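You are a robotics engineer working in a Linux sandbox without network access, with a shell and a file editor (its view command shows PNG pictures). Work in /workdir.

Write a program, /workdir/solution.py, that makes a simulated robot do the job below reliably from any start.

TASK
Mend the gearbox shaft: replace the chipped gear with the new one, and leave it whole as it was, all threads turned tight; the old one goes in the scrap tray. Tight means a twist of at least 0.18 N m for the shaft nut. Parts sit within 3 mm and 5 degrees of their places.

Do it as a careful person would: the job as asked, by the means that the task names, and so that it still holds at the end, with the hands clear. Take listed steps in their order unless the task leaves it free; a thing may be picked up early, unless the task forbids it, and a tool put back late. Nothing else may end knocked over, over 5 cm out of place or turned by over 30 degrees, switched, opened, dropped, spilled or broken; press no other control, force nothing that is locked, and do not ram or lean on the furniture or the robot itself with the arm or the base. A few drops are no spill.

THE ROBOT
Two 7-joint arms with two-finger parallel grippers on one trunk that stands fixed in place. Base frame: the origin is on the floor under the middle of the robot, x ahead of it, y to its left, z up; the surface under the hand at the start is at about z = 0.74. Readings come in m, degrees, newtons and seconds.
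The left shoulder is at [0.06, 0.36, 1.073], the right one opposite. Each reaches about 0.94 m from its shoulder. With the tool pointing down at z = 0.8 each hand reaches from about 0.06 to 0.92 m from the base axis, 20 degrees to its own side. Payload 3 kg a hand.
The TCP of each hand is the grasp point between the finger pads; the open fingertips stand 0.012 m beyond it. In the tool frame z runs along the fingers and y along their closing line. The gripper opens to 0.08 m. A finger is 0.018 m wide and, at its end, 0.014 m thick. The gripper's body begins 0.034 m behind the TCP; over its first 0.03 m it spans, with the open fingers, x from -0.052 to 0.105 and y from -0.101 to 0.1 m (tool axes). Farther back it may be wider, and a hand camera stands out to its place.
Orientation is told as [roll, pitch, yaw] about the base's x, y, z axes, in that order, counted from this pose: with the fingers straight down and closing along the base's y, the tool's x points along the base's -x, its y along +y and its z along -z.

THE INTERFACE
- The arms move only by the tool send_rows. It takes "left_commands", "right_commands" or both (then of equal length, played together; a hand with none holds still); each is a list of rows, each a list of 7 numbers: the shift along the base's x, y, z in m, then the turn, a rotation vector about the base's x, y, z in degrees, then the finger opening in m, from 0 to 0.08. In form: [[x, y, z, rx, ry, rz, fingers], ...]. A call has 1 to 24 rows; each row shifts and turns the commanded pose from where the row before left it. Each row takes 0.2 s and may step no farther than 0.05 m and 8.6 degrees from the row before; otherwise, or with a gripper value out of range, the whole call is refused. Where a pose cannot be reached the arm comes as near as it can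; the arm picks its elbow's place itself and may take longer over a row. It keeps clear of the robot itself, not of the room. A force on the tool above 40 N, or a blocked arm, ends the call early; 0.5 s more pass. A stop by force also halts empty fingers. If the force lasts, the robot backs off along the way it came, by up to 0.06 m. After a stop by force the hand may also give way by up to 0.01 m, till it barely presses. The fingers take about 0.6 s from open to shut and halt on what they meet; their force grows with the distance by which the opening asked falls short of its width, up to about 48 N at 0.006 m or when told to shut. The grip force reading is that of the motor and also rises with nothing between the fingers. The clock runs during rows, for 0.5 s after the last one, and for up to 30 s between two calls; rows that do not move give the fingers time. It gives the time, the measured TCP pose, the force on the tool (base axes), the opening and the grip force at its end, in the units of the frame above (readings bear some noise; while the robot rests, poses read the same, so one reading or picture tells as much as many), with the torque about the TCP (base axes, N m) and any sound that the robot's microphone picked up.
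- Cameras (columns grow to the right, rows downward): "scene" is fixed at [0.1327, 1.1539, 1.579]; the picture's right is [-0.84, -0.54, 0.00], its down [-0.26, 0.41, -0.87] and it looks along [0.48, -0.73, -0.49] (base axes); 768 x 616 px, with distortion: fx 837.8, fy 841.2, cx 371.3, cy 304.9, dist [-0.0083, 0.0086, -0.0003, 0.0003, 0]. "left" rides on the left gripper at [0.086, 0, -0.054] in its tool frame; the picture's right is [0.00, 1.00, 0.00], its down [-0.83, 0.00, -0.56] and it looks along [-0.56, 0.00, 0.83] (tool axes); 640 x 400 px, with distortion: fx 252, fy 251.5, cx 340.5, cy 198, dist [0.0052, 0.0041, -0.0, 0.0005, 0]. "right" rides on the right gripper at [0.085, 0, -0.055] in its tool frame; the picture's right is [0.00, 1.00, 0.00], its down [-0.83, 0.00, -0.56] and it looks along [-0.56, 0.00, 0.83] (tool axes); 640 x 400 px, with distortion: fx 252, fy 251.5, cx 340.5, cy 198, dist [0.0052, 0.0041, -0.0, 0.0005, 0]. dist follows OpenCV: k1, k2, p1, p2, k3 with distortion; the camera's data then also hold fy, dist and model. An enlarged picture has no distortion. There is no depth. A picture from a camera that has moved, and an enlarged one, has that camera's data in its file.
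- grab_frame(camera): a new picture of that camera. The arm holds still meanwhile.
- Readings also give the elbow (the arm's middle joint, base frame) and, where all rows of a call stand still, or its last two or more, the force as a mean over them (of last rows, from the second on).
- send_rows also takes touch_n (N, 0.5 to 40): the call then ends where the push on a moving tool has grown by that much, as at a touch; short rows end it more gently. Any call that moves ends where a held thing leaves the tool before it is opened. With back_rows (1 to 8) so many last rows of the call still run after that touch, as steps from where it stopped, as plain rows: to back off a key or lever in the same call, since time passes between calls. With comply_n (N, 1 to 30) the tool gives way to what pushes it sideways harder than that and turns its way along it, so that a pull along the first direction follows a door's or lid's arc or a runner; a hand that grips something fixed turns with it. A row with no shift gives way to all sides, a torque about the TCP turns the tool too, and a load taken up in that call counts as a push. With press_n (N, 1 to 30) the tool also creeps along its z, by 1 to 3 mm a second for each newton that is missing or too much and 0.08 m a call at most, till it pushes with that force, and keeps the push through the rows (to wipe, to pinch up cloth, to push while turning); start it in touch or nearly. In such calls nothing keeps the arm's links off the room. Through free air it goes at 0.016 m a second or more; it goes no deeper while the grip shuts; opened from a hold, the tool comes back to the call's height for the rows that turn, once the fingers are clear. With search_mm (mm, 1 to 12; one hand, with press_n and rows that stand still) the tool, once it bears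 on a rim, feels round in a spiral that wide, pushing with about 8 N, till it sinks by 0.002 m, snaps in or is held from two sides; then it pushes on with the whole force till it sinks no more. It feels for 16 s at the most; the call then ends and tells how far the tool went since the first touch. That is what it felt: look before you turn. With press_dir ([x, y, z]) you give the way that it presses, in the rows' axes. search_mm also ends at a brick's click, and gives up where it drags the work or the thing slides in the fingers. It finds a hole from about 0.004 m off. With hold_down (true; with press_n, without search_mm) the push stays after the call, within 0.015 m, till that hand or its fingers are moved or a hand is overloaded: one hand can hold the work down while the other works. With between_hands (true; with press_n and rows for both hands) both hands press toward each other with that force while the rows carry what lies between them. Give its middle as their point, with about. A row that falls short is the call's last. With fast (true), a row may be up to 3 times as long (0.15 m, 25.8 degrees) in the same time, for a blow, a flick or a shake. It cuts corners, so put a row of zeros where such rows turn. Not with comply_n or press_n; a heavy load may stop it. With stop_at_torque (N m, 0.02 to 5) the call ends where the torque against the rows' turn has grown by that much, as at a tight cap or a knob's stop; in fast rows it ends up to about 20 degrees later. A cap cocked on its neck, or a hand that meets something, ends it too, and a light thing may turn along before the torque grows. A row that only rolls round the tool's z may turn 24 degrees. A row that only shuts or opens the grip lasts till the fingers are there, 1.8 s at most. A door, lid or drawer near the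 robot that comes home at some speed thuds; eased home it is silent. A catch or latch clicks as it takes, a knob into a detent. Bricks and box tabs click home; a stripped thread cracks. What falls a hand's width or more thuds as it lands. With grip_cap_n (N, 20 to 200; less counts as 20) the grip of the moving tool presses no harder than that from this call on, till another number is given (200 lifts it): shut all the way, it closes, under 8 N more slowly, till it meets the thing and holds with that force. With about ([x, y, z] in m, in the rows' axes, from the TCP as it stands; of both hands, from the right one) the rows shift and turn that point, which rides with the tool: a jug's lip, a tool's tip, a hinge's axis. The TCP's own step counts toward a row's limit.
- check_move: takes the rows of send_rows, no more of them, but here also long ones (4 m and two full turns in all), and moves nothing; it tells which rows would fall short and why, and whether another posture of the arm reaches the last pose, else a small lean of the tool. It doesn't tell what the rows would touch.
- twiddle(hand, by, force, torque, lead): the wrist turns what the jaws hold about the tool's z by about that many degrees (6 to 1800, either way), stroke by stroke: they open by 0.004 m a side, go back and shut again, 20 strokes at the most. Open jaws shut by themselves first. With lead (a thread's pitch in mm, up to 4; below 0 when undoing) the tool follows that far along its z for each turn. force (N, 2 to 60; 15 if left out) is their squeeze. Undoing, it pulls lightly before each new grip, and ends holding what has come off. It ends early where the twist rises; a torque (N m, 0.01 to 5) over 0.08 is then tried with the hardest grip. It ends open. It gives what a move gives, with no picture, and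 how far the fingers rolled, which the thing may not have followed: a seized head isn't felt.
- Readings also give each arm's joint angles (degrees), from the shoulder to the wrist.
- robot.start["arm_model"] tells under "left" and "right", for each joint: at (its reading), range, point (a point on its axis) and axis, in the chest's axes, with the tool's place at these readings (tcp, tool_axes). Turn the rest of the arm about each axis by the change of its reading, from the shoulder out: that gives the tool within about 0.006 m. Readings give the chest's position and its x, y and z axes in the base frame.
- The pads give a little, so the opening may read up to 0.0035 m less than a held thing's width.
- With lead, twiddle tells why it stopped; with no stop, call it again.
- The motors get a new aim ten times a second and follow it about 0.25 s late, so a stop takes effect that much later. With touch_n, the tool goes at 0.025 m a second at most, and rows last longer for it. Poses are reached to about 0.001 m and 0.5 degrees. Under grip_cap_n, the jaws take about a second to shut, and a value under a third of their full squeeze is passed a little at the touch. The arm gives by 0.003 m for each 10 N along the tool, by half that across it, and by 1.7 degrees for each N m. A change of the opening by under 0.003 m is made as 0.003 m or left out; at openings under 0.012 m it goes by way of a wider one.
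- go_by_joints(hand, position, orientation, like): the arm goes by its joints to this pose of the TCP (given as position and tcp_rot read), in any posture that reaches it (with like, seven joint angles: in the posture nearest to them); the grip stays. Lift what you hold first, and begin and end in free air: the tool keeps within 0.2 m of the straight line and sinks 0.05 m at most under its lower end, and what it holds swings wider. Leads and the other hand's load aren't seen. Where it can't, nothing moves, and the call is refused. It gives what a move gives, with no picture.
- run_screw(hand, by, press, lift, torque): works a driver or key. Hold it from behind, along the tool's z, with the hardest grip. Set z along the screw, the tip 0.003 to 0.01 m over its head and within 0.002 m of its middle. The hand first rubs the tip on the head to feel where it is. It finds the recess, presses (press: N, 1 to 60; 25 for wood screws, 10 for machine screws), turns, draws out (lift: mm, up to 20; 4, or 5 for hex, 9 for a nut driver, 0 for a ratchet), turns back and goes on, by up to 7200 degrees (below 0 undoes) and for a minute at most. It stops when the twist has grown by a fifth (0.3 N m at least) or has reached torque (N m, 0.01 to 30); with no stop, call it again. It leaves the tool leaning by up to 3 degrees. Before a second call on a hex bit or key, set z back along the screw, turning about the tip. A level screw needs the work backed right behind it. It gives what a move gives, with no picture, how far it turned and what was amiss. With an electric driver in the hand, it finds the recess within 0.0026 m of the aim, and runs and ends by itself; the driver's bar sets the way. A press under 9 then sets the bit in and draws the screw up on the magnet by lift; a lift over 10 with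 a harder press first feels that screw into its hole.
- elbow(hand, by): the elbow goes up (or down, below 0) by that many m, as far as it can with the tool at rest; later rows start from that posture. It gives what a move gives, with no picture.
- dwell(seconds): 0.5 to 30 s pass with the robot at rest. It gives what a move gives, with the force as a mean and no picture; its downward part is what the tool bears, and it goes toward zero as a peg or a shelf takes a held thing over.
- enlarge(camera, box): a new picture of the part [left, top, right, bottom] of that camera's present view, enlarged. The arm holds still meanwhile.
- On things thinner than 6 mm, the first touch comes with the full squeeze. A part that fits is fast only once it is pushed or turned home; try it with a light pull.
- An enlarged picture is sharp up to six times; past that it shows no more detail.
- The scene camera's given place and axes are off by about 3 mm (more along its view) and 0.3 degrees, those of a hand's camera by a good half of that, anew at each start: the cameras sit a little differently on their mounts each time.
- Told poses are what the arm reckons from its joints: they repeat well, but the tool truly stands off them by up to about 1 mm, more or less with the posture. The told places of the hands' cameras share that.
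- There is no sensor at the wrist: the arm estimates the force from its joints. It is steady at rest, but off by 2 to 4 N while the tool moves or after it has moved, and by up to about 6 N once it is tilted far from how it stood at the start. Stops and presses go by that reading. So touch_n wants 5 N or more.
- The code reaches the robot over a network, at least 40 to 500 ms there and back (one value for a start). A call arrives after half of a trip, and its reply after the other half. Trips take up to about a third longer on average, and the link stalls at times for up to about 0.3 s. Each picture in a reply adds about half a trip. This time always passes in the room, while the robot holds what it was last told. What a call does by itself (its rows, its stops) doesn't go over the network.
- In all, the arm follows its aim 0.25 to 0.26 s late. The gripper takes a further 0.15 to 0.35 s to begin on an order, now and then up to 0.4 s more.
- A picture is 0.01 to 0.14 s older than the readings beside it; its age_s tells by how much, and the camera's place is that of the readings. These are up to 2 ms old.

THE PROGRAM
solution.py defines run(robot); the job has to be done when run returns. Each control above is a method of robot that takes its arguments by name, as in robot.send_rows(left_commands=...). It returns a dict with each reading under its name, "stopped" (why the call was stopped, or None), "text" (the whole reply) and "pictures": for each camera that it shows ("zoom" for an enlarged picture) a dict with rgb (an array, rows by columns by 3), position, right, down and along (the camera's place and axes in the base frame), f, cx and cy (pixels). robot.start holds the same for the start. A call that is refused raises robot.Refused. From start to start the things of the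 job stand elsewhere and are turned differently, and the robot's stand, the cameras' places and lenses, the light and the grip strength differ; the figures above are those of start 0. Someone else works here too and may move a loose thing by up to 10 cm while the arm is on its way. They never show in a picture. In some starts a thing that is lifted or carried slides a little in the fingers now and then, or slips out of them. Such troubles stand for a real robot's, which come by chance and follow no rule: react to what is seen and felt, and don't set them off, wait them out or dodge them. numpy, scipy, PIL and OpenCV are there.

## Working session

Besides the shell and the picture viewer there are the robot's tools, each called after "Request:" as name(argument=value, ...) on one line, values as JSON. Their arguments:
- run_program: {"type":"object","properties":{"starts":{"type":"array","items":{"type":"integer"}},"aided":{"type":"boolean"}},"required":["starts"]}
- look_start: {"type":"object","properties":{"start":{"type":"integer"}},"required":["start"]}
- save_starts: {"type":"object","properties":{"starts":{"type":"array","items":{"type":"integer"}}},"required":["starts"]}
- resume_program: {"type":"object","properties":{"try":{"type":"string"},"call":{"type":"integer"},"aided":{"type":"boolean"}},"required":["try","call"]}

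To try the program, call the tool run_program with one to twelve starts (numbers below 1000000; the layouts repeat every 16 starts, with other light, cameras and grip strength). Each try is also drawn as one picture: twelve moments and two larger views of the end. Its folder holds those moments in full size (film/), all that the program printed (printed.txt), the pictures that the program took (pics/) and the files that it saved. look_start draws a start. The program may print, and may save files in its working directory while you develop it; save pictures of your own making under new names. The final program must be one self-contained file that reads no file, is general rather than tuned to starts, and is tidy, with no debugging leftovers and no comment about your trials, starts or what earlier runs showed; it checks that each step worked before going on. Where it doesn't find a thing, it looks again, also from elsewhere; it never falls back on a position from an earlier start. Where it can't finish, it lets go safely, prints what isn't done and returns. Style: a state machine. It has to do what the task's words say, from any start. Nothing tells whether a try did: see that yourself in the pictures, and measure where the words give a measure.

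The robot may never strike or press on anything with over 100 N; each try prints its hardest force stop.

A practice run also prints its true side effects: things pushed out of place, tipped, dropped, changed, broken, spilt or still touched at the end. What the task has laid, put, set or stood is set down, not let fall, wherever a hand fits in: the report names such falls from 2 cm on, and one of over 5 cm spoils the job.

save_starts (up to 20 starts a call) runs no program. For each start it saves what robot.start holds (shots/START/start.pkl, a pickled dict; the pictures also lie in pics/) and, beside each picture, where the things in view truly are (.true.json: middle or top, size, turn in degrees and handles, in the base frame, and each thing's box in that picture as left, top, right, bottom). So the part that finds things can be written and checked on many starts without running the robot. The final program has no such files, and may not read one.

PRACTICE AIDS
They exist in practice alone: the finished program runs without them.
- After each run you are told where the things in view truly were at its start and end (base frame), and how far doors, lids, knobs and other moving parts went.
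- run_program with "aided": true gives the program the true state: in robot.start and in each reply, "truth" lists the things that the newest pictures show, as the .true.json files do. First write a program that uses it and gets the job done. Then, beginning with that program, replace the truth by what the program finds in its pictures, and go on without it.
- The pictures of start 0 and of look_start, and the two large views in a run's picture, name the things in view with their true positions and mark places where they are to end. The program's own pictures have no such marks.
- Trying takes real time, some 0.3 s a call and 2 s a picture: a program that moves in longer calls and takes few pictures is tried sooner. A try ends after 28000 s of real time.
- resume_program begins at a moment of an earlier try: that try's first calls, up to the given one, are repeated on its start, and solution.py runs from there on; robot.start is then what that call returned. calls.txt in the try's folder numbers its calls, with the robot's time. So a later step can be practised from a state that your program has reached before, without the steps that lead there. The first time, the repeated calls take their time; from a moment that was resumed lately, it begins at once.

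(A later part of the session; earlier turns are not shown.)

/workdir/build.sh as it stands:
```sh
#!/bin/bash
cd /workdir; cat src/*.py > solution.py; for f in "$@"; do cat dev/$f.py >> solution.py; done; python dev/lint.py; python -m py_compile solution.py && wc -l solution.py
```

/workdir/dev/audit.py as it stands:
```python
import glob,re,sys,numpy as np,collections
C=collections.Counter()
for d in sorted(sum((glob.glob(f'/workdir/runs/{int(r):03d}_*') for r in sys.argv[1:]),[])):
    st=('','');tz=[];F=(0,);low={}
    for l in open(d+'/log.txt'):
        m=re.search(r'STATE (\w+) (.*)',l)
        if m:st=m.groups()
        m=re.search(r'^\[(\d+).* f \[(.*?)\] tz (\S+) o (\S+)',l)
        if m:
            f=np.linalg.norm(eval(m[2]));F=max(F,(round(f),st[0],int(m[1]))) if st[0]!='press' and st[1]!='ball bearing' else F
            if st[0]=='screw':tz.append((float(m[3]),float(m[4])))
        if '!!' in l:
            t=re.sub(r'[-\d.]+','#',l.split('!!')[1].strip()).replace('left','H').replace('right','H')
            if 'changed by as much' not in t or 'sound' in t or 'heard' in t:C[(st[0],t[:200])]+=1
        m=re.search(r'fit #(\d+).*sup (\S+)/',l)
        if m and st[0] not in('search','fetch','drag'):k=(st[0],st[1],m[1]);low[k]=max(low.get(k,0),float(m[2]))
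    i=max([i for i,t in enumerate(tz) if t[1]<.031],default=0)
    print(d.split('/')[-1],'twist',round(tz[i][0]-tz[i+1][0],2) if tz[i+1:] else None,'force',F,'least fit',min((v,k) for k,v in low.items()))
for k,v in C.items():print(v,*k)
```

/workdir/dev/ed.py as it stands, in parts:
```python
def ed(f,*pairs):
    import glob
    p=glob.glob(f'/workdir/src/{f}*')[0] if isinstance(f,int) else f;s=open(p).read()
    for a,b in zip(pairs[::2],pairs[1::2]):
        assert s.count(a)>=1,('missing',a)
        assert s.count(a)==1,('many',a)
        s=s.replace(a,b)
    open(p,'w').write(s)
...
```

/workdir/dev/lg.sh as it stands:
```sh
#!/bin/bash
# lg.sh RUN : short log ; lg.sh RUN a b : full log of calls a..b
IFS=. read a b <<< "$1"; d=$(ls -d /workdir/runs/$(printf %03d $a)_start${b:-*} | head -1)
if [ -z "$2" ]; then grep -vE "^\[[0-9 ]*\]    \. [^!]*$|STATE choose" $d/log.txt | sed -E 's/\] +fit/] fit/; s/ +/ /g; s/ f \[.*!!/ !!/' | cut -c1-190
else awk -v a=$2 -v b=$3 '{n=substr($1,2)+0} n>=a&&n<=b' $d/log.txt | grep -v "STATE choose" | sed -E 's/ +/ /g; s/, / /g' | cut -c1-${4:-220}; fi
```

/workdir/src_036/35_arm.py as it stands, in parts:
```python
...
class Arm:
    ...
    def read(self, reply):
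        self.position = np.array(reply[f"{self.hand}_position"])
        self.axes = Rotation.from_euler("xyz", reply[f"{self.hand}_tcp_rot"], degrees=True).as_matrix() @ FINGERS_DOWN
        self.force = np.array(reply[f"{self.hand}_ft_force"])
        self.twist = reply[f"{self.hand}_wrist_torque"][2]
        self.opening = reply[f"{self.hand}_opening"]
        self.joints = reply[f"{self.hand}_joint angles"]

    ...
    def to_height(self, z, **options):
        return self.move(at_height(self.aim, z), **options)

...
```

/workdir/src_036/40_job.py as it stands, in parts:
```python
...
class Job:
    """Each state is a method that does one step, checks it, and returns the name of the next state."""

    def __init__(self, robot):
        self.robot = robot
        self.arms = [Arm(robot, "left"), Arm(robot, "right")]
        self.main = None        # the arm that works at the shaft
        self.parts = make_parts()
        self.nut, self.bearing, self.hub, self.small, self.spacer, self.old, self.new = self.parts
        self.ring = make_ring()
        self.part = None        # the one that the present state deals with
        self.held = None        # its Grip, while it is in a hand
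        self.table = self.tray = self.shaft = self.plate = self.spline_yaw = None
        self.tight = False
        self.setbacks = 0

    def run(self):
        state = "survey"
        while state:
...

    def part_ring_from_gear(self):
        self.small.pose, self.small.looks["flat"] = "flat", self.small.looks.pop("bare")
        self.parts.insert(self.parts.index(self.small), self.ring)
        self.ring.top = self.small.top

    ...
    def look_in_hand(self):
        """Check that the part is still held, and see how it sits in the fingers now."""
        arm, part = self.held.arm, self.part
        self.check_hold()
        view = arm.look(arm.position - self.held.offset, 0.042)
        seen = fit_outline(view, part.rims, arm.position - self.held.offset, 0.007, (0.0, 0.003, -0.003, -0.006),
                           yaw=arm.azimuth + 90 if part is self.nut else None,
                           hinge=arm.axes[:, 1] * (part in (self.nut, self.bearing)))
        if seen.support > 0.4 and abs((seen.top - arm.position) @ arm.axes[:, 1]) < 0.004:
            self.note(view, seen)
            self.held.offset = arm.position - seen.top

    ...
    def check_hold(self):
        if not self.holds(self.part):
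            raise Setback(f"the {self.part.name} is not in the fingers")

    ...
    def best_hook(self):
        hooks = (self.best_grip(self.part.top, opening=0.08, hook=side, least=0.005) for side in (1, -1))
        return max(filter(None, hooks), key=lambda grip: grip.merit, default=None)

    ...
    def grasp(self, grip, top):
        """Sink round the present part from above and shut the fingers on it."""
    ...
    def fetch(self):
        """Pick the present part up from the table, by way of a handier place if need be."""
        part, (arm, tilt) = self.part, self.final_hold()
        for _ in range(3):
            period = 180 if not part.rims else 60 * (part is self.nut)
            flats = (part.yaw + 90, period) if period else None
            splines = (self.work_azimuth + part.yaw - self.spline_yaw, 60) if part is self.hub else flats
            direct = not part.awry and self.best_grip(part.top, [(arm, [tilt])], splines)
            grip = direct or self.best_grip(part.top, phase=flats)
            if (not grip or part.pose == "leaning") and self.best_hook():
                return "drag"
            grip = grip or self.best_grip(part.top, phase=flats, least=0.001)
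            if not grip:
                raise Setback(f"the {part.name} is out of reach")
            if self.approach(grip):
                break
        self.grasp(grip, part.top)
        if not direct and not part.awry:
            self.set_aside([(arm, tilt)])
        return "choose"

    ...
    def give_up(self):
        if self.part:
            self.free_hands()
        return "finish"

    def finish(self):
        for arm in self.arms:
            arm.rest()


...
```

View /workdir/runs/036_start101/film.png

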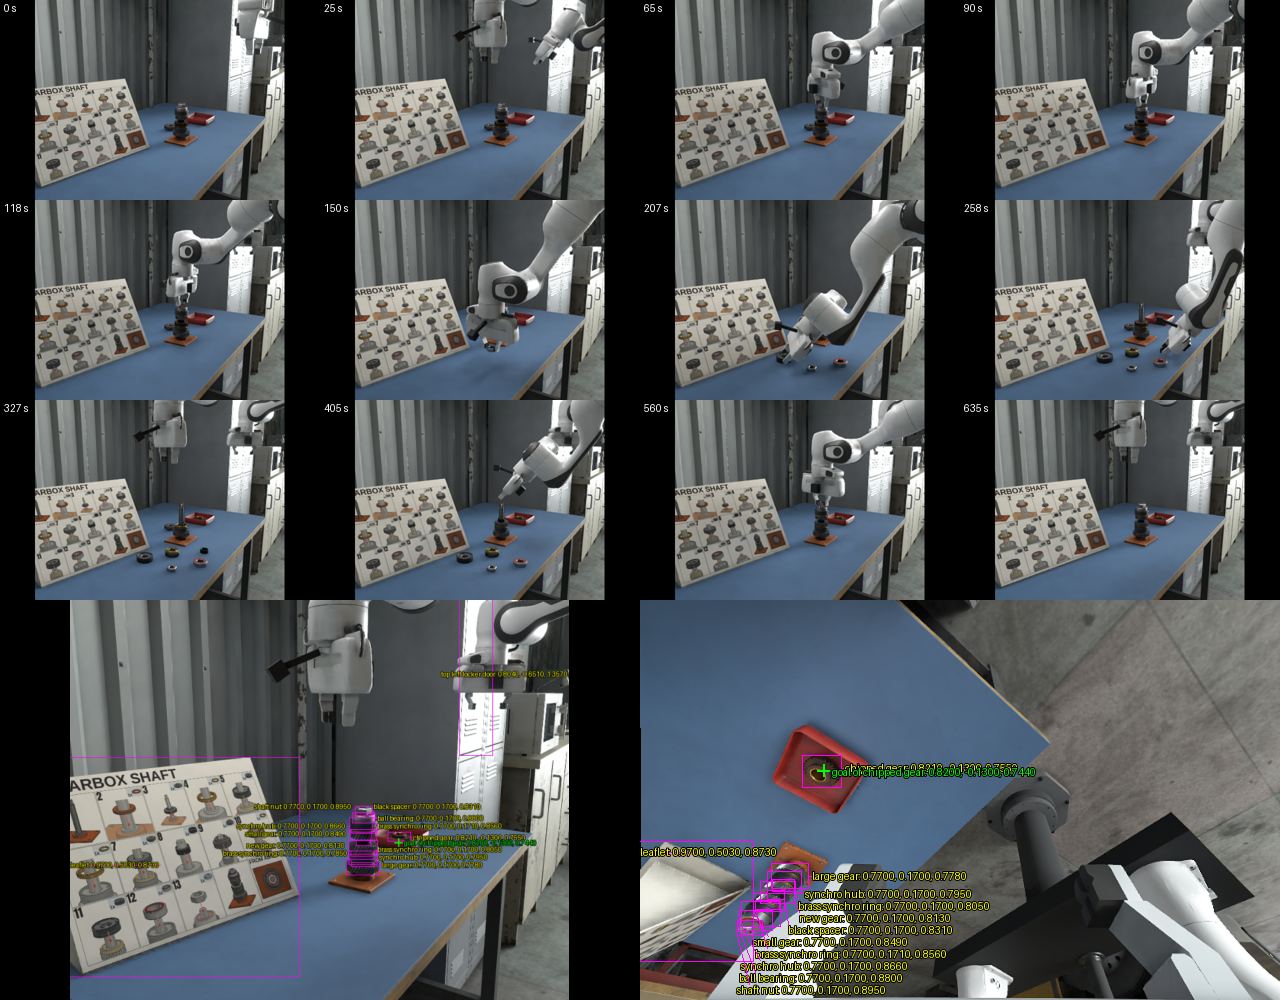

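```bash
cd /workdir && grep -n "held thing" runs/036_*/log.txt | sed -E 's/ +/ /g; s/q \[.*\] !!/!!/' | cut -c1-190; for d in runs/036_*; do awk -v d=$d '/STATE/{s=$4} /held thing/&&s=="unscrew"{print d; print p2; print p1; n=5} n>0{print;n--} {p2=p1;p1=$0}' $d/log.txt | sed -E 's/ +/ /g; s/q \[[^]]*\]//' | cut -c1-170; done
```

```text
runs/036_start101/log.txt:170:[139 279] . l 8 d [ -75.5 -129. -143.5] -12.0 p [0.6905 0.0393 0.7989] f [0.7, 1.7, 1.0] tz -0.13 o 0.0 26.6 !! heard: thud stopped in row 8 (left hand): the he
runs/036_start101/log.txt:315:[213 418] . l 10 d [ 45. -155.1 183.1] 3.0 p [0.7423 0.2689 0.8925] f [0.6, 1.2, 1.0] tz 0.0 o 0.0 26.3 !! stopped in row 5 (left hand): the held thing left the
runs/036_start109/log.txt:86:[77 139] . l 3 d [ 0. 0. 13.] 0.0 p [0.7698 0.1703 0.9302] f [-0.7, -0.5, 1.1] tz 0.0 o 0.0 32.6 !! stopped in row 3 (left hand): the held thing left the tool; t
runs/036_start109/log.txt:197:[155 310] . r 11 d [ 95.7 -154.8 39. ] -43.0 p [ 0.7542 -0.0141 0.8031] f [1.5, 2.7, -0.2] tz -0.08 o 0.0 31.4 !! stopped in row 5 (right hand): the held thing 
runs/036_start110/log.txt:291:[212 403] . l 15 d [ -26.3 -277.3 182.1] -21.0 p [0.8451 0.3424 0.7998] f [1.7, 0.5, 3.1] tz -0.23 o 0.036 0.1 !! stopped in row 5 (left hand): the held thing l
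runs/036_start98/log.txt:254:[187 441] . l 10 d [150.9 -20. 183.1] 7.0 p [0.6697 0.1806 0.8355] f [1.3, -0.9, 0.8] tz 0.09 o 0.0 27.9 !! stopped in row 5 (left hand): the held thing left the
runs/036_start109
[75 137] . l 11 d [0. 0. 1.] 240.0 p [0.7702 0.1701 0.913 ] f [-1.0, -1.8, 1.4] tz 0.01 o 0.0294 42.4 
[76 138] . l 1 d [0. 0. 4.9] 0.0 p [0.7699 0.1701 0.9172] f [-0.5, -0.5, 1.0] tz 0.11 o 0.0294 42.6 
[77 139] . l 3 d [ 0. 0. 13.] 0.0 p [0.7698 0.1703 0.9302] f [-0.7, -0.5, 1.1] tz 0.0 o 0.0 32.6  !! stopped in row 3 (left hand): the held thing left the tool; the comma
[78 141] . l 2 d [0. 0. 0.] 0.0 p [0.7698 0.1703 0.93 ] f [-0.7, -0.5, 0.9] tz -0.01 o 0.0462 0.0 
[79 144] . l 12 d [ 0.2 -0.6 -18.1] -240.0 p [0.7697 0.1699 0.9121] f [-0.9, 0.2, 1.9] tz 0.19 o 0.0462 0.1 
[80 146] . l 1 d [-0. 0. 0.] 0.0 p [0.7697 0.1698 0.9125] f [-1.7, 1.9, 1.7] tz 0.11 o 0.0294 43.0 
[81 149] . l 11 d [0. 0. 1.] 240.0 p [0.7702 0.1703 0.9129] f [0.2, 2.7, 1.7] tz 0.04 o 0.0294 43.3 
```

Request:
run_program(starts=[2006,2008,2010,2012,2003,2009,2014,2000,2007,2013,2005,2015])

```text
start 2006: the program ran to its end; ended at 652 s after 316 calls; force stops 0; side effects: none; picture: runs/037_start2006/film.png
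truly, at the start (base frame, m): large gear middle [0.77, 0.17, 0.778], turned -90.0 degrees; synchro hub middle [0.77, 0.17, 0.795], turned -90.0 degrees; brass synchro ring middle [0.77, 0.17, 0.805], turned -90.0 degrees; new gear middle [0.621, 0.06, 0.751], turned -43.0 degrees; black spacer middle [0.77, 0.17, 0.831], turned -90.0 degrees; small gear middle [0.77, 0.17, 0.849], turned -90.0 degrees; synchro hub middle [0.77, 0.17, 0.866], turned -90.0 degrees; ball bearing middle [0.77, 0.17, 0.88], turned -90.0 degrees; shaft nut middle [0.77, 0.17, 0.895], turned -90.0 degrees; chipped gear middle [0.77, 0.17, 0.813], turned -90.0 degrees; scrap tray top [0.82, -0.13, 0.744], turned -90.0 degrees
truly, at the end (base frame, m): large gear middle [0.77, 0.17, 0.778], turned -90.0 degrees; synchro hub middle [0.77, 0.17, 0.795], turned -90.0 degrees; brass synchro ring middle [0.77, 0.17, 0.805], turned -90.0 degrees; new gear middle [0.77, 0.17, 0.813], turned -25.0 degrees; black spacer middle [0.77, 0.17, 0.831], turned -84.0 degrees; small gear middle [0.77, 0.17, 0.849], turned -64.0 degrees; brass synchro ring middle [0.77, 0.17, 0.856], turned -64.0 degrees; synchro hub middle [0.77, 0.17, 0.866], turned -90.0 degrees; ball bearing middle [0.77, 0.17, 0.88], turned -81.0 degrees; shaft nut middle [0.77, 0.17, 0.895], turned -70.0 degrees; chipped gear middle [0.822, -0.129, 0.755], turned -119.0 degrees; scrap tray top [0.82, -0.13, 0.744], turned -90.0 degrees; top left locker door middle [0.804, -0.651, 1.357], turned to 0.0 degrees (shut 0.0, open 105.0); leaflet middle [0.95, 0.448, 0.873], turned -90.0 degrees
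truly, parts that move: top left locker door turns from 0 (shut) to 105 (open) degrees: 0 at the start, 0 to 0 on the way, 0 at the end
fetch: the new gear is not where it was
Done
calls 316 sim 652 real 584

start 2008: the program ran to its end; ended at 683 s after 359 calls; force stops 1, the hardest at 40 N; side effects: none; picture: runs/037_start2008/film.png
truly, at the start (base frame, m): large gear middle [0.77, 0.17, 0.778], turned -90.0 degrees; synchro hub middle [0.77, 0.17, 0.795], turned -90.0 degrees; brass synchro ring middle [0.77, 0.17, 0.805], turned -90.0 degrees; new gear middle [0.667, 0.117, 0.751], turned -2.0 degrees; black spacer middle [0.77, 0.17, 0.831], turned -90.0 degrees; small gear middle [0.77, 0.17, 0.849], turned -90.0 degrees; synchro hub middle [0.77, 0.17, 0.866], turned -90.0 degrees; ball bearing middle [0.77, 0.17, 0.88], turned -90.0 degrees; shaft nut middle [0.77, 0.17, 0.895], turned -90.0 degrees; chipped gear middle [0.77, 0.17, 0.813], turned -90.0 degrees; scrap tray top [0.82, -0.13, 0.744], turned -90.0 degrees; scrap tray middle [0.82, -0.13, 0.755], turned -90.0 degrees
truly, at the end (base frame, m): large gear middle [0.77, 0.17, 0.778], turned -90.0 degrees; synchro hub middle [0.77, 0.17, 0.795], turned -90.0 degrees; brass synchro ring middle [0.77, 0.17, 0.805], turned -90.0 degrees; new gear middle [0.77, 0.17, 0.813], turned 4.0 degrees; black spacer middle [0.77, 0.169, 0.831], turned -77.0 degrees; small gear middle [0.77, 0.17, 0.849], turned -85.0 degrees; brass synchro ring middle [0.77, 0.169, 0.856], turned -85.0 degrees; synchro hub middle [0.77, 0.17, 0.866], turned -88.0 degrees; ball bearing middle [0.77, 0.17, 0.88], turned -141.0 degrees; shaft nut middle [0.77, 0.17, 0.895], turned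 -70.0 degrees; chipped gear middle [0.819, -0.13, 0.755], turned -102.0 degrees; scrap tray top [0.82, -0.13, 0.744], turned -90.0 degrees; top left locker door middle [0.804, -0.651, 1.357], turned to 0.0 degrees (shut 0.0, open 105.0)
truly, parts that move: top left locker door turns from 0 (shut) to 105 (open) degrees: 0 at the start, 0 to 0 on the way, 0 at the end
park: the ball bearing is not in the fingers
pull_off: the spacer is not in the fingers
pull_off: the spacer is not in the fingers
fetch: the chipped gear is not where it was
Done
calls 359 sim 683 real 599

start 2010: the program ran to its end; ended at 614 s after 314 calls; force stops 0; side effects: none; picture: runs/037_start2010/film.png
truly, at the start (base frame, m): large gear middle [0.77, 0.17, 0.778], turned -90.0 degrees; synchro hub middle [0.77, 0.17, 0.795], turned -90.0 degrees; brass synchro ring middle [0.77, 0.17, 0.805], turned -90.0 degrees; new gear middle [0.665, 0.041, 0.751], turned -10.0 degrees; black spacer middle [0.77, 0.17, 0.831], turned -90.0 degrees; small gear middle [0.77, 0.17, 0.849], turned -90.0 degrees; synchro hub middle [0.77, 0.17, 0.866], turned -90.0 degrees; ball bearing middle [0.77, 0.17, 0.88], turned -90.0 degrees; shaft nut middle [0.77, 0.17, 0.895], turned -90.0 degrees; chipped gear middle [0.77, 0.17, 0.813], turned -90.0 degrees; scrap tray top [0.82, -0.13, 0.744], turned -90.0 degrees
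truly, at the end (base frame, m): large gear middle [0.77, 0.17, 0.778], turned -90.0 degrees; synchro hub middle [0.77, 0.17, 0.795], turned -90.0 degrees; brass synchro ring middle [0.77, 0.17, 0.805], turned -90.0 degrees; new gear middle [0.77, 0.17, 0.813], turned 5.0 degrees; black spacer middle [0.77, 0.17, 0.831], turned -105.0 degrees; small gear middle [0.77, 0.17, 0.849], turned -85.0 degrees; brass synchro ring middle [0.771, 0.17, 0.856], turned -85.0 degrees; synchro hub middle [0.77, 0.17, 0.866], turned -90.0 degrees; ball bearing middle [0.77, 0.17, 0.88], turned -80.0 degrees; shaft nut middle [0.77, 0.17, 0.895], turned -70.0 degrees; chipped gear middle [0.822, -0.132, 0.755], turned -151.0 degrees; scrap tray top [0.82, -0.13, 0.744], turned -90.0 degrees; top left locker door middle [0.804, -0.651, 1.357], turned to 0.0 degrees (shut 0.0, open 105.0); leaflet middle [0.911, 0.539, 0.873], turned -92.0 degrees
truly, parts that move: top left locker door turns from 0 (shut) to 105 (open) degrees: 0 at the start, 0 to 0 on the way, 0 at the end
Done
calls 314 sim 614 real 544

start 2012: the program ran to its end; ended at 584 s after 302 calls; force stops 0; side effects: none; picture: runs/037_start2012/film.png
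truly, at the start (base frame, m): large gear middle [0.77, 0.17, 0.778], turned -90.0 degrees; brass synchro ring middle [0.77, 0.17, 0.785], turned -90.0 degrees; synchro hub middle [0.77, 0.17, 0.795], turned -90.0 degrees; brass synchro ring middle [0.77, 0.17, 0.805], turned -90.0 degrees; new gear middle [0.727, 0.014, 0.751], turned -82.0 degrees; black spacer middle [0.77, 0.17, 0.831], turned -90.0 degrees; small gear middle [0.77, 0.17, 0.849], turned -90.0 degrees; brass synchro ring middle [0.77, 0.17, 0.856], turned -90.0 degrees; synchro hub middle [0.77, 0.17, 0.866], turned -90.0 degrees; ball bearing middle [0.77, 0.17, 0.88], turned -90.0 degrees; shaft nut middle [0.77, 0.17, 0.895], turned -90.0 degrees; chipped gear middle [0.77, 0.17, 0.813], turned -90.0 degrees; scrap tray top [0.82, -0.13, 0.744], turned -90.0 degrees
truly, at the end (base frame, m): large gear middle [0.77, 0.17, 0.778], turned -90.0 degrees; brass synchro ring middle [0.77, 0.17, 0.785], turned -90.0 degrees; synchro hub middle [0.77, 0.17, 0.795], turned -90.0 degrees; brass synchro ring middle [0.77, 0.17, 0.805], turned -90.0 degrees; new gear middle [0.77, 0.17, 0.813], turned -64.0 degrees; black spacer middle [0.77, 0.17, 0.831], turned -85.0 degrees; small gear middle [0.77, 0.17, 0.849], turned -75.0 degrees; brass synchro ring middle [0.77, 0.17, 0.856], turned -75.0 degrees; synchro hub middle [0.77, 0.17, 0.866], turned -90.0 degrees; ball bearing middle [0.77, 0.17, 0.88], turned -80.0 degrees; shaft nut middle [0.77, 0.17, 0.895], turned -71.0 degrees; chipped gear middle [0.823, -0.129, 0.755], turned -140.0 degrees; scrap tray top [0.82, -0.13, 0.744], turned -90.0 degrees; top left locker door middle [0.804, -0.651, 1.357], turned to 0.0 degrees (shut 0.0, open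 105.0)
truly, parts that move: top left locker door turns from 0 (shut) to 105 (open) degrees: 0 at the start, 0 to 0 on the way, 0 at the end
Done
calls 302 sim 584 real 533

start 2003: the program ran to its end; ended at 637 s after 333 calls; force stops 0; side effects: none; picture: runs/037_start2003/film.png
truly, at the start (base frame, m): large gear middle [0.77, 0.17, 0.778], turned -90.0 degrees; synchro hub middle [0.77, 0.17, 0.795], turned -90.0 degrees; brass synchro ring middle [0.77, 0.17, 0.805], turned -90.0 degrees; new gear middle [0.875, 0.119, 0.751], turned -6.0 degrees; black spacer middle [0.77, 0.17, 0.831], turned -90.0 degrees; small gear middle [0.77, 0.17, 0.849], turned -90.0 degrees; synchro hub middle [0.77, 0.17, 0.866], turned -90.0 degrees; ball bearing middle [0.77, 0.17, 0.88], turned -90.0 degrees; shaft nut middle [0.77, 0.17, 0.895], turned -90.0 degrees; chipped gear middle [0.77, 0.17, 0.813], turned -90.0 degrees; scrap tray top [0.82, -0.13, 0.744], turned -90.0 degrees; scrap tray middle [0.82, -0.13, 0.755], turned -90.0 degrees
truly, at the end (base frame, m): large gear middle [0.77, 0.17, 0.778], turned -90.0 degrees; synchro hub middle [0.77, 0.17, 0.795], turned -90.0 degrees; brass synchro ring middle [0.77, 0.17, 0.805], turned -90.0 degrees; new gear middle [0.77, 0.17, 0.813], turned 36.0 degrees; black spacer middle [0.77, 0.17, 0.831], turned -57.0 degrees; small gear middle [0.77, 0.17, 0.849], turned -64.0 degrees; brass synchro ring middle [0.77, 0.17, 0.856], turned -64.0 degrees; synchro hub middle [0.77, 0.17, 0.866], turned -90.0 degrees; ball bearing middle [0.77, 0.17, 0.88], turned -80.0 degrees; shaft nut middle [0.77, 0.17, 0.895], turned -71.0 degrees; chipped gear middle [0.822, -0.134, 0.755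], turned -137.0 degrees; scrap tray top [0.82, -0.13, 0.744], turned -90.0 degrees; top left locker door middle [0.804, -0.651, 1.357], turned to 0.0 degrees (shut 0.0, open 105.0); leaflet middle [1.021, 0.469, 0.873], turned -99.0 degrees
truly, parts that move: top left locker door turns from 0 (shut) to 105 (open) degrees: 0 at the start, 0 to 0 on the way, 0 at the end
slide_on: the spacer is not in the fingers
Done
calls 333 sim 637 real 579

start 2009: the program ran to its end; ended at 637 s after 322 calls; force stops 0; side effects: none; picture: runs/037_start2009/film.png
truly, at the start (base frame, m): large gear middle [0.77, -0.03, 0.778], turned -90.0 degrees; brass synchro ring middle [0.77, -0.03, 0.785], turned -90.0 degrees; synchro hub middle [0.77, -0.03, 0.795], turned -90.0 degrees; brass synchro ring middle [0.77, -0.03, 0.805], turned -90.0 degrees; new gear middle [0.858, -0.064, 0.751], turned -120.0 degrees; black spacer middle [0.77, -0.03, 0.831], turned -90.0 degrees; small gear middle [0.77, -0.03, 0.849], turned -90.0 degrees; brass synchro ring middle [0.77, -0.03, 0.856], turned -90.0 degrees; synchro hub middle [0.77, -0.03, 0.866], turned -90.0 degrees; ball bearing middle [0.77, -0.03, 0.88], turned -90.0 degrees; shaft nut middle [0.77, -0.03, 0.895], turned -90.0 degrees; chipped gear middle [0.77, -0.03, 0.813], turned -90.0 degrees; scrap tray top [0.655, -0.175, 0.744], turned -115.0 degrees; scrap tray middle [0.655, -0.175, 0.755], turned -115.0 degrees
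truly, at the end (base frame, m): large gear middle [0.77, -0.03, 0.778], turned -90.0 degrees; brass synchro ring middle [0.77, -0.03, 0.785], turned -90.0 degrees; synchro hub middle [0.77, -0.03, 0.795], turned -90.0 degrees; brass synchro ring middle [0.77, -0.03, 0.805], turned -90.0 degrees; new gear middle [0.77, -0.03, 0.813], turned -125.0 degrees; black spacer middle [0.77, -0.03, 0.831], turned -85.0 degrees; small gear middle [0.77, -0.03, 0.849], turned -64.0 degrees; brass synchro ring middle [0.77, -0.03, 0.856], turned -64.0 degrees; synchro hub middle [0.77, -0.03, 0.866], turned -90.0 degrees; ball bearing middle [0.77, -0.03, 0.88], turned -51.0 degrees; shaft nut middle [0.77, -0.03, 0.895], turned -101.0 degrees; chipped gear middle [0.656, -0.175, 0.755], turned -102.0 degrees; scrap tray top [0.655, -0.175, 0.744], turned -115.0 degrees; leaflet middle [0.902, 0.291, 0.873], turned -95.0 degrees; scrap tray middle [0.655, -0.175, 0.755], turned -115.0 degrees
Done
calls 322 sim 637 real 566

start 2014: the program ran to its end; ended at 733 s after 309 calls; force stops 0; side effects: none; picture: runs/037_start2014/film.png
truly, at the start (base frame, m): large gear middle [0.82, 0.12, 0.778], turned -90.0 degrees; synchro hub middle [0.82, 0.12, 0.795], turned -90.0 degrees; brass synchro ring middle [0.82, 0.12, 0.805], turned -90.0 degrees; new gear middle [0.682, -0.118, 0.751], turned 41.0 degrees; black spacer middle [0.82, 0.12, 0.831], turned -90.0 degrees; small gear middle [0.82, 0.12, 0.849], turned -90.0 degrees; synchro hub middle [0.82, 0.12, 0.866], turned -90.0 degrees; ball bearing middle [0.82, 0.12, 0.88], turned -90.0 degrees; shaft nut middle [0.82, 0.12, 0.895], turned -90.0 degrees; chipped gear middle [0.82, 0.12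, 0.813], turned -90.0 degrees; scrap tray top [0.825, -0.081, 0.744], turned -96.0 degrees
truly, at the end (base frame, m): large gear middle [0.82, 0.12, 0.778], turned -90.0 degrees; synchro hub middle [0.82, 0.12, 0.795], turned -90.0 degrees; brass synchro ring middle [0.82, 0.12, 0.805], turned -90.0 degrees; new gear middle [0.82, 0.12, 0.813], turned 64.0 degrees; black spacer middle [0.82, 0.12, 0.831], turned -85.0 degrees; small gear middle [0.82, 0.12, 0.849], turned -65.0 degrees; brass synchro ring middle [0.82, 0.12, 0.856], turned -65.0 degrees; synchro hub middle [0.82, 0.12, 0.866], turned -90.0 degrees; ball bearing middle [0.82, 0.12, 0.88], turned -83.0 degrees; shaft nut middle [0.82, 0.12, 0.895], turned -89.0 degrees; chipped gear middle [0.825, -0.081, 0.755], turned -106.0 degrees; scrap tray top [0.825, -0.081, 0.744], turned -96.0 degrees; top left locker door middle [0.854, -0.701, 1.357], turned to 0.0 degrees (shut 0.0, open 105.0); leaflet middle [1.04, 0.349, 0.873], turned -98.0 degrees
truly, parts that move: top left locker door turns from 0 (shut) to 105 (open) degrees: 0 at the start, 0 to 0 on the way, 0 at the end
fetch: the new gear is not where it was
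Done
calls 309 sim 732 real 620

start 2000: the program ran to its end; ended at 652 s after 310 calls; force stops 0; side effects: none; picture: runs/037_start2000/film.png
truly, at the start (base frame, m): large gear middle [0.77, 0.17, 0.778], turned -90.0 degrees; synchro hub middle [0.77, 0.17, 0.795], turned -90.0 degrees; brass synchro ring middle [0.77, 0.17, 0.805], turned -90.0 degrees; new gear middle [0.766, 0.012, 0.751], turned -121.0 degrees; black spacer middle [0.77, 0.17, 0.831], turned -90.0 degrees; small gear middle [0.77, 0.17, 0.849], turned -90.0 degrees; synchro hub middle [0.77, 0.17, 0.866], turned -90.0 degrees; ball bearing middle [0.77, 0.17, 0.88], turned -90.0 degrees; shaft nut middle [0.77, 0.17, 0.895], turned -90.0 degrees; chipped gear middle [0.77, 0.17, 0.813], turned -90.0 degrees; scrap tray top [0.82, -0.13, 0.744], turned -90.0 degrees
truly, at the end (base frame, m): large gear middle [0.77, 0.17, 0.778], turned -90.0 degrees; synchro hub middle [0.77, 0.17, 0.795], turned -90.0 degrees; brass synchro ring middle [0.77, 0.17, 0.805], turned -90.0 degrees; new gear middle [0.77, 0.17, 0.813], turned -94.0 degrees; black spacer middle [0.77, 0.17, 0.831], turned -85.0 degrees; small gear middle [0.77, 0.17, 0.849], turned -84.0 degrees; brass synchro ring middle [0.77, 0.17, 0.856], turned -83.0 degrees; synchro hub middle [0.77, 0.17, 0.866], turned -90.0 degrees; ball bearing middle [0.77, 0.17, 0.88], turned -90.0 degrees; shaft nut middle [0.77, 0.17, 0.895], turned -70.0 degrees; chipped gear middle [0.82, -0.131, 0.755], turned -147.0 degrees; scrap tray top [0.82, -0.13, 0.744], turned -90.0 degrees; top left locker door middle [0.804, -0.651, 1.357], turned to 0.0 degrees (shut 0.0, open 105.0); leaflet middle [0.95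, 0.355, 0.873], turned -92.0 degrees
truly, parts that move: top left locker door turns from 0 (shut) to 105 (open) degrees: 0 at the start, 0 to 0 on the way, 0 at the end
Done
calls 310 sim 652 real 565

start 2007: the program ran to its end; ended at 670 s after 303 calls; force stops 0; side effects: none; picture: runs/037_start2007/film.png
truly, at the start (base frame, m): large gear middle [0.77, 0.17, 0.778], turned -90.0 degrees; brass synchro ring middle [0.77, 0.17, 0.785], turned -90.0 degrees; synchro hub middle [0.77, 0.17, 0.795], turned -90.0 degrees; brass synchro ring middle [0.77, 0.17, 0.805], turned -90.0 degrees; new gear middle [0.714, 0.027, 0.751], turned 102.0 degrees; black spacer middle [0.77, 0.17, 0.831], turned -90.0 degrees; small gear middle [0.77, 0.17, 0.849], turned -90.0 degrees; brass synchro ring middle [0.77, 0.17, 0.856], turned -90.0 degrees; synchro hub middle [0.77, 0.17, 0.866], turned -90.0 degrees; ball bearing middle [0.77, 0.17, 0.88], turned -90.0 degrees; shaft nut middle [0.77, 0.17, 0.895], turned -90.0 degrees; chipped gear middle [0.77, 0.17, 0.813], turned -90.0 degrees; scrap tray top [0.82, -0.13, 0.744], turned -90.0 degrees
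truly, at the end (base frame, m): large gear middle [0.77, 0.17, 0.778], turned -90.0 degrees; brass synchro ring middle [0.77, 0.17, 0.785], turned -90.0 degrees; synchro hub middle [0.77, 0.17, 0.795], turned -90.0 degrees; brass synchro ring middle [0.77, 0.17, 0.805], turned -90.0 degrees; new gear middle [0.77, 0.17, 0.813], turned 124.0 degrees; black spacer middle [0.77, 0.17, 0.831], turned -85.0 degrees; small gear middle [0.77, 0.17, 0.849], turned -34.0 degrees; brass synchro ring middle [0.771, 0.17, 0.856], turned -34.0 degrees; synchro hub middle [0.77, 0.17, 0.866], turned -90.0 degrees; ball bearing middle [0.77, 0.17, 0.88], turned -82.0 degrees; shaft nut middle [0.77, 0.17, 0.895], turned -70.0 degrees; chipped gear middle [0.822, -0.13, 0.755], turned -137.0 degrees; scrap tray top [0.82, -0.13, 0.744], turned -90.0 degrees; top left locker door middle [0.804, -0.651, 1.357], turned to 0.0 degrees (shut 0.0, open 105.0); leaflet middle [0.956, 0.34, 0.873], turned -96.0 degrees
truly, parts that move: top left locker door turns from 0 (shut) to 105 (open) degrees: 0 at the start, 0 to 0 on the way, 0 at the end
Done
calls 303 sim 670 real 588

start 2013: the program ran to its end; ended at 632 s after 322 calls; force stops 0; side effects: none; picture: runs/037_start2013/film.png
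truly, at the start (base frame, m): large gear middle [0.77, 0.17, 0.778], turned -90.0 degrees; brass synchro ring middle [0.77, 0.17, 0.785], turned -90.0 degrees; synchro hub middle [0.77, 0.17, 0.795], turned -90.0 degrees; brass synchro ring middle [0.77, 0.17, 0.805], turned -90.0 degrees; new gear middle [0.864, 0.095, 0.751], turned 8.0 degrees; black spacer middle [0.77, 0.17, 0.831], turned -90.0 degrees; small gear middle [0.77, 0.17, 0.849], turned -90.0 degrees; brass synchro ring middle [0.77, 0.17, 0.856], turned -90.0 degrees; synchro hub middle [0.77, 0.17, 0.866], turned -90.0 degrees; ball bearing middle [0.77, 0.17, 0.88], turned -90.0 degrees; shaft nut middle [0.77, 0.17, 0.895], turned -90.0 degrees; chipped gear middle [0.77, 0.17, 0.813], turned -90.0 degrees; scrap tray top [0.82, -0.13, 0.744], turned -90.0 degrees
truly, at the end (base frame, m): large gear middle [0.77, 0.17, 0.778], turned -90.0 degrees; brass synchro ring middle [0.77, 0.17, 0.785], turned -90.0 degrees; synchro hub middle [0.77, 0.17, 0.795], turned -90.0 degrees; brass synchro ring middle [0.77, 0.17, 0.805], turned -90.0 degrees; new gear middle [0.77, 0.17, 0.813], turned -16.0 degrees; black spacer middle [0.77, 0.17, 0.831], turned -55.0 degrees; small gear middle [0.77, 0.17, 0.849], turned -85.0 degrees; brass synchro ring middle [0.77, 0.17, 0.856], turned -85.0 degrees; synchro hub middle [0.77, 0.17, 0.866], turned -90.0 degrees; ball bearing middle [0.77, 0.17, 0.88], turned -101.0 degrees; shaft nut middle [0.77, 0.17, 0.895], turned -71.0 degrees; chipped gear middle [0.821, -0.131, 0.755], turned -145.0 degrees; scrap tray top [0.82, -0.13, 0.744], turned -90.0 degrees; leaflet middle [0.923, 0.467, 0.873], turned -78.0 degrees; top left locker door middle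 [0.804, -0.651, 1.357], turned to 0.0 degrees (shut 0.0, open 105.0)
truly, parts that move: top left locker door turns from 0 (shut) to 105 (open) degrees: 0 at the start, 0 to 0 on the way, 0 at the end
slide_on: the spacer is not in the fingers
Done
calls 322 sim 632 real 560

start 2005: the program ran to its end; ended at 602 s after 320 calls; force stops 0; side effects: none; picture: runs/037_start2005/film.png
truly, at the start (base frame, m): large gear middle [0.77, 0.17, 0.778], turned -90.0 degrees; synchro hub middle [0.77, 0.17, 0.795], turned -90.0 degrees; brass synchro ring middle [0.77, 0.17, 0.805], turned -90.0 degrees; new gear middle [0.882, 0.073, 0.751], turned -108.0 degrees; black spacer middle [0.77, 0.17, 0.831], turned -90.0 degrees; small gear middle [0.77, 0.17, 0.849], turned -90.0 degrees; synchro hub middle [0.77, 0.17, 0.866], turned -90.0 degrees; ball bearing middle [0.77, 0.17, 0.88], turned -90.0 degrees; shaft nut middle [0.77, 0.17, 0.895], turned -90.0 degrees; chipped gear middle [0.77, 0.17, 0.813], turned -90.0 degrees; scrap tray top [0.82, -0.13, 0.744], turned -90.0 degrees
truly, at the end (base frame, m): large gear middle [0.77, 0.17, 0.778], turned -90.0 degrees; synchro hub middle [0.77, 0.17, 0.795], turned -90.0 degrees; brass synchro ring middle [0.77, 0.17, 0.805], turned -90.0 degrees; new gear middle [0.77, 0.17, 0.813], turned -86.0 degrees; black spacer middle [0.77, 0.17, 0.831], turned -85.0 degrees; small gear middle [0.77, 0.17, 0.849], turned -85.0 degrees; brass synchro ring middle [0.77, 0.17, 0.856], turned -85.0 degrees; synchro hub middle [0.77, 0.17, 0.866], turned -90.0 degrees; ball bearing middle [0.77, 0.17, 0.88], turned -85.0 degrees; shaft nut middle [0.77, 0.17, 0.895], turned -70.0 degrees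; chipped gear middle [0.82, -0.133, 0.755], turned -135.0 degrees; scrap tray top [0.82, -0.13, 0.744], turned -90.0 degrees; leaflet middle [0.97, 0.503, 0.873], turned -102.0 degrees
Done
calls 320 sim 602 real 544

start 2015: the program ran to its end; ended at 660 s after 348 calls; force stops 0; side effects: none; picture: runs/037_start2015/film.png
truly, at the start (base frame, m): large gear middle [0.77, 0.17, 0.778], turned -90.0 degrees; synchro hub middle [0.77, 0.17, 0.795], turned -90.0 degrees; brass synchro ring middle [0.77, 0.17, 0.805], turned -90.0 degrees; new gear middle [0.825, 0.054, 0.751], turned -41.0 degrees; black spacer middle [0.77, 0.17, 0.831], turned -90.0 degrees; small gear middle [0.77, 0.17, 0.849], turned -90.0 degrees; synchro hub middle [0.77, 0.17, 0.866], turned -90.0 degrees; ball bearing middle [0.77, 0.17, 0.88], turned -90.0 degrees; shaft nut middle [0.77, 0.17, 0.895], turned -90.0 degrees; chipped gear middle [0.77, 0.17, 0.813], turned -90.0 degrees; scrap tray top [0.82, -0.13, 0.744], turned -90.0 degrees
truly, at the end (base frame, m): large gear middle [0.77, 0.17, 0.778], turned -90.0 degrees; synchro hub middle [0.77, 0.17, 0.795], turned -90.0 degrees; brass synchro ring middle [0.77, 0.17, 0.805], turned -90.0 degrees; new gear middle [0.77, 0.17, 0.813], turned -56.0 degrees; black spacer middle [0.77, 0.17, 0.831], turned -86.0 degrees; small gear middle [0.77, 0.17, 0.849], turned -45.0 degrees; brass synchro ring middle [0.771, 0.169, 0.856], turned -45.0 degrees; synchro hub middle [0.77, 0.17, 0.866], turned -90.0 degrees; ball bearing middle [0.77, 0.17, 0.88], turned -62.0 degrees; shaft nut middle [0.77, 0.17, 0.895], turned -71.0 degrees; chipped gear middle [0.82, -0.131, 0.755], turned -132.0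 degrees; scrap tray top [0.82, -0.13, 0.744], turned -90.0 degrees; leaflet middle [0.986, 0.333, 0.873], turned -87.0 degrees
fetch: the chipped gear is not where it was
slide_on: the ball bearing is not in the fingers
slide_on: the shaft nut is not in the fingers
Done
calls 348 sim 660 real 583
```

```bash
cd /workdir && python dev/audit.py 37 | cut -c1-200; n=$(grep -m1 "STATE pull_off spacer" runs/037_start2008/log.txt | sed -E 's/^\[([0-9]+).*/\1/'); dev/lg.sh 37.2008 $((n+2)) $((n+36)) 400 | sed -E 's/q \[[^]]*\]//; s/tz [-0-9.]+//' | cut -c1-170
```

```text
037_start2000 twist 0.6 force (13, 'unscrew', 70) least fit (0.62, ('sight', '', '7'))
037_start2003 twist 0.46 force (16, 'slide_on', 291) least fit (0.61, ('sight', '', '7'))
037_start2005 twist 0.6 force (10, 'unscrew', 56) least fit (0.61, ('sight', '', '7'))
037_start2006 twist 0.55 force (11, 'slide_on', 267) least fit (0.62, ('sight', '', '7'))
037_start2007 twist 0.54 force (17, 'slide_on', 255) least fit (0.64, ('sight', '', '7'))
037_start2008 twist 0.35 force (19, 'slide_on', 313) least fit (0.62, ('sight', '', '9'))
037_start2009 twist 0.45 force (12, 'slide_on', 262) least fit (0.62, ('sight', '', '8'))
037_start2010 twist 0.67 force (21, 'slide_on', 260) least fit (0.62, ('sight', '', '7'))
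037_start2012 twist 0.68 force (18, 'slide_on', 256) least fit (0.61, ('sight', '', '7'))
037_start2013 twist 0.63 force (21, 'slide_on', 273) least fit (0.62, ('sight', '', '7'))
037_start2014 twist 0.74 force (15, 'slide_on', 261) least fit (0.62, ('sight', '', '7'))
037_start2015 twist 0.61 force (23, 'slide_on', 299) least fit (0.62, ('sight', '', '7'))
16 screw stopped in row # (H hand): the torque grew by the amount asked; the commanded pose is now the measured one
2 slide_on heard: thud stopped in row # (H hand): the held thing H the tool; the commanded pose is now the measured one
1 park heard: thud stopped in row # (H hand): the held thing H the tool; the commanded pose is now the measured one
1 pull_off stopped in row # (H hand): the force on the tool passed its limit at # N (the readings are from after the stop); the commanded
2 slide_on stopped in row # (H hand): the held thing H the tool; the commanded pose is now the measured one
[125 234] . l 1 d [0. 0. 0.] 0.0 p [0.7654 0.1687 0.9402] f [0.3 1.5 1.9]  o 0.0524 0.1 
[126 239] . l 20 d [ 0. -0. -99.1] 0.0 p [0.7655 0.1679 0.8401] f [0.2 0.8 2.2]  o 0.0524 0.1 
[127 240] . l 1 d [0.4 1.3 0.8] 0.0 p [0.7663 0.1699 0.8414] f [0.0 -0.3 1.2]  o 0.0524 0.0 
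[128 241] . l 1 d [ 0. -0. 0.] 0.0 p [0.7664 0.1697 0.8408] f [0.0 0.5 1.5]  o 0.0308 35.9 
[129 243] . l 20 d [ 0. -0. 99.1] 0.0 p [0.7666 0.1696 0.8595] f [1.0 0.9 0.5]  o 0.0217 36.0  !! stopped in row 6 (left hand): the force on the tool passed its limit at 
[129 243] SETBACK the spacer is not in the fingers
[129 243] STATE recover spacer
[130 244] . l 22 d [ 0. 0. -105.5] 0.0 p [0.7666 0.1697 0.8595] f [1.1 0.4 0.4]  o 0.0217 36.1  !! stopped in row 3 (left hand): the force on the tool changed by as much 
[131 245] . l 22 d [ 0. 0. -105.5] 0.0 p [0.7666 0.1697 0.8594] f [1.0 0.9 0.1]  o 0.0217 36.4  !! stopped in row 3 (left hand): the force on the tool changed by as much 
[132 247] . l 2 d [0. 0. 0.] 0.0 p [0.7666 0.1697 0.8594] f [0.9 0.4 0.9]  o 0.0517 0.1 
[133 249] . l 9 d [ 0. 0. 80.6] 0.0 p [0.7661 0.1694 0.9402] f [0.7 -0.2 0.2]  o 0.0517 0.2 
[133 249] STATE search spacer
[134 250] . l 1 d [-0.7 -0.5 0. ] 0.0 p [0.766 0.1695 0.9402] f [0.5 0.0 0.5]  o 0.0277 0.1 
[135 256] . l 24 d [ 0. -0. -71.5] 0.0 p [0.7656 0.1693 0.8687] f [1.3 1.3 2.6]  o 0.0277 0.0 
[136 258] . l 11 d [ 0. 0. -32.8] 0.0 p [0.766 0.169 0.8527] f [0.5 0.2 3.1]  o 0.0277 0.1  !! stopped in row 8 (left hand): the force on the tool changed by as much as w
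[137 259] . l 6 d [ 0. 0. -17.] 0.0 p [0.766 0.1688 0.8527] f [0.4 -0.2 2.9]  o 0.0277 0.0  !! stopped in row 3 (left hand): the force on the tool changed by as much as w
[138 261] . l 6 d [-0. 0. 87.3] 0.0 p [0.7659 0.1693 0.9394] f [-0.1 -0.1 1.4]  o 0.0277 0.0 
[138 261] STATE pull_off spacer
[139 262] . l 1 d [-0.1 0.4 0. ] 0.0 p [0.7658 0.1692 0.9399] f [0.0 0.1 1.4]  o 0.0517 0.0 
[140 263] . l 1 d [0. 0. 0.] 0.0 p [0.7658 0.1692 0.9399] f [0.0 0.1 1.3]  o 0.0517 0.1 
[141 268] . l 20 d [ 0. -0. -99.1] 0.0 p [0.7651 0.1693 0.8395] f [0.9 1.1 2.3]  o 0.0517 0.2 
[142 269] . l 1 d [ 0.8 -0.1 1.4] 0.0 p [0.7668 0.1688 0.841 ] f [0.3 1.6 1.5]  o 0.0517 0.1 
[143 270] . l 1 d [ 0. -0. 0.] 0.0 p [0.7665 0.1692 0.8409] f [0.6 1.3 1.6]  o 0.0304 36.4 
[144 273] . l 20 d [ 0. -0. 99.1] 0.0 p [0.7666 0.1697 0.882 ] f [3.9 0.5 -4.1]  o 0.0217 37.0  !! stopped in row 12 (left hand): the force on the tool changed by as much
[144 273] SETBACK the spacer is not in the fingers
[144 273] STATE recover spacer
[145 274] . l 24 d [ 0. 0. -118.2] 0.0 p [0.7665 0.1696 0.882 ] f [0.7 0.5 0.2]  o 0.0217 35.7  !! stopped in row 3 (left hand): the force on the tool changed by as much 
[146 275] . l 24 d [ 0. 0. -118.2] 0.0 p [0.7665 0.1696 0.882 ] f [0.6 1.3 0.5]  o 0.0217 36.1  !! stopped in row 2 (left hand): the force on the tool changed by as much 
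[147 276] . l 2 d [0. 0. 0.] 0.0 p [0.7664 0.1693 0.882 ] f [1.3 0.6 0.8]  o 0.0517 0.0 
[148 278] . l 6 d [ 0. 0. 58.] 0.0 p [0.7659 0.169 0.9399] f [1.2 1.1 0.2]  o 0.0517 0.0 
[148 278] STATE search spacer
[149 280] . l 1 d [-0.6 -0.4 0. ] 0.0 p [0.7659 0.1691 0.94 ] f [1.2 1.2 0.4]  o 0.0277 0.0 
[150 285] . l 24 d [ 0. -0. -71.5] 0.0 p [0.7658 0.1686 0.8681] f [1.2 0.0 3.5]  o 0.0277 0.0 
[151 287] . l 11 d [ 0. 0. -32.8] 0.0 p [0.7663 0.1684 0.8528] f [1.7 1.2 2.1]  o 0.0277 0.3  !! stopped in row 8 (left hand): the force on the tool changed by as much as
[152 289] . l 6 d [ 0. 0. -17.1] 0.0 p [0.7663 0.1682 0.8528] f [1.1 0.8 1.9]  o 0.0277 0.1  !! stopped in row 3 (left hand): the force on the tool changed by as much as 
[153 290] . l 6 d [ 0. -0. 87.2] 0.0 p [0.7654 0.1693 0.9397] f [0.7 0.3 0.1]  o 0.0277 0.0 
[153 290] STATE pull_off spacer
[154 292] . l 1 d [-0.4 1. 0. ] 0.0 p [0.7649 0.1697 0.9399] f [1.0 0.0 0.3]  o 0.0517 0.0 
[155 292] . l 1 d [0. 0. 0.] 0.0 p [0.7648 0.1697 0.9398] f [1.0 0.0 0.3]  o 0.0517 0.0 
[156 297] . l 20 d [ 0. -0. -99.1] 0.0 p [0.7653 0.1699 0.8393] f [1.2 -0.4 2.3]  o 0.0517 0.0 
[157 298] . l 1 d [ 0.6 -0.7 1.6] 0.0 p [0.7656 0.1689 0.8412] f [0.7 0.4 1.0]  o 0.0517 0.1 
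[158 300] . l 1 d [ 0. -0. 0.] 0.0 p [0.7661 0.1695 0.8412] f [1.0 0.5 0.6]  o 0.0304 36.0 
[159 304] . l 20 d [ 0. -0. 99.1] 0.0 p [0.7659 0.1689 0.941 ] f [0.6 0.2 -0.9]  o 0.0304 35.7 
[159 304] STATE park spacer
```

```bash
cd /workdir && python - <<'E'
import sys;sys.path.insert(0,'dev')
from ed import *
ed(40,'''            self.check_hold()
            if arm.position[2] - before > 0.003 and arm.to_height(arm.CRUISE - 0.01, step=0.005, touch_n=12):
                self.check_hold()
                return "choose"
''','''            is_off = arm.position[2] - before > 0.003 and arm.to_height(arm.CRUISE - 0.01, step=0.005, touch_n=12)
            self.check_hold()
            if is_off:
                return "choose"
''','''                break
        self.grasp(grip, part.top)
''','''                break
        if part.pose == "bare":     # its ring has to be found first
            return "choose"
        self.grasp(grip, part.top)
''','''    """Each state is a method that does one step, checks it, and returns the name of the next state."""
''','''    """Each state is a method that does one step, checks it, and returns the name of the next state.

    survey > sight > choose, and from there, always back to choose:
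        search                          a part whose place is not known
        unscrew, pull_off, park, scrap  taking the stack apart
        fetch, drag, lay_flat           getting a part up from the table
        slide_on, press, screw          building the stack up
    A step that fails leads to recover; too many of them to give_up. All ends in finish.
    """
''','''            if (not grip or part.pose == "leaning") and self.best_hook():''','''            if (not grip or part.pose == "leaning") and self.best_hook():''')
p='/workdir/src/40_job.py';s=open(p).read().replace('part_ring_from_gear','count_ring_apart').replace('''    def count_ring_apart(self):
''','''    def count_ring_apart(self):
        """From now on the synchro ring and the small gear are handled one by one."""
''');open(p,'w').write(s)
E
./build.sh hooks
```

```text
1503 solution.py
```

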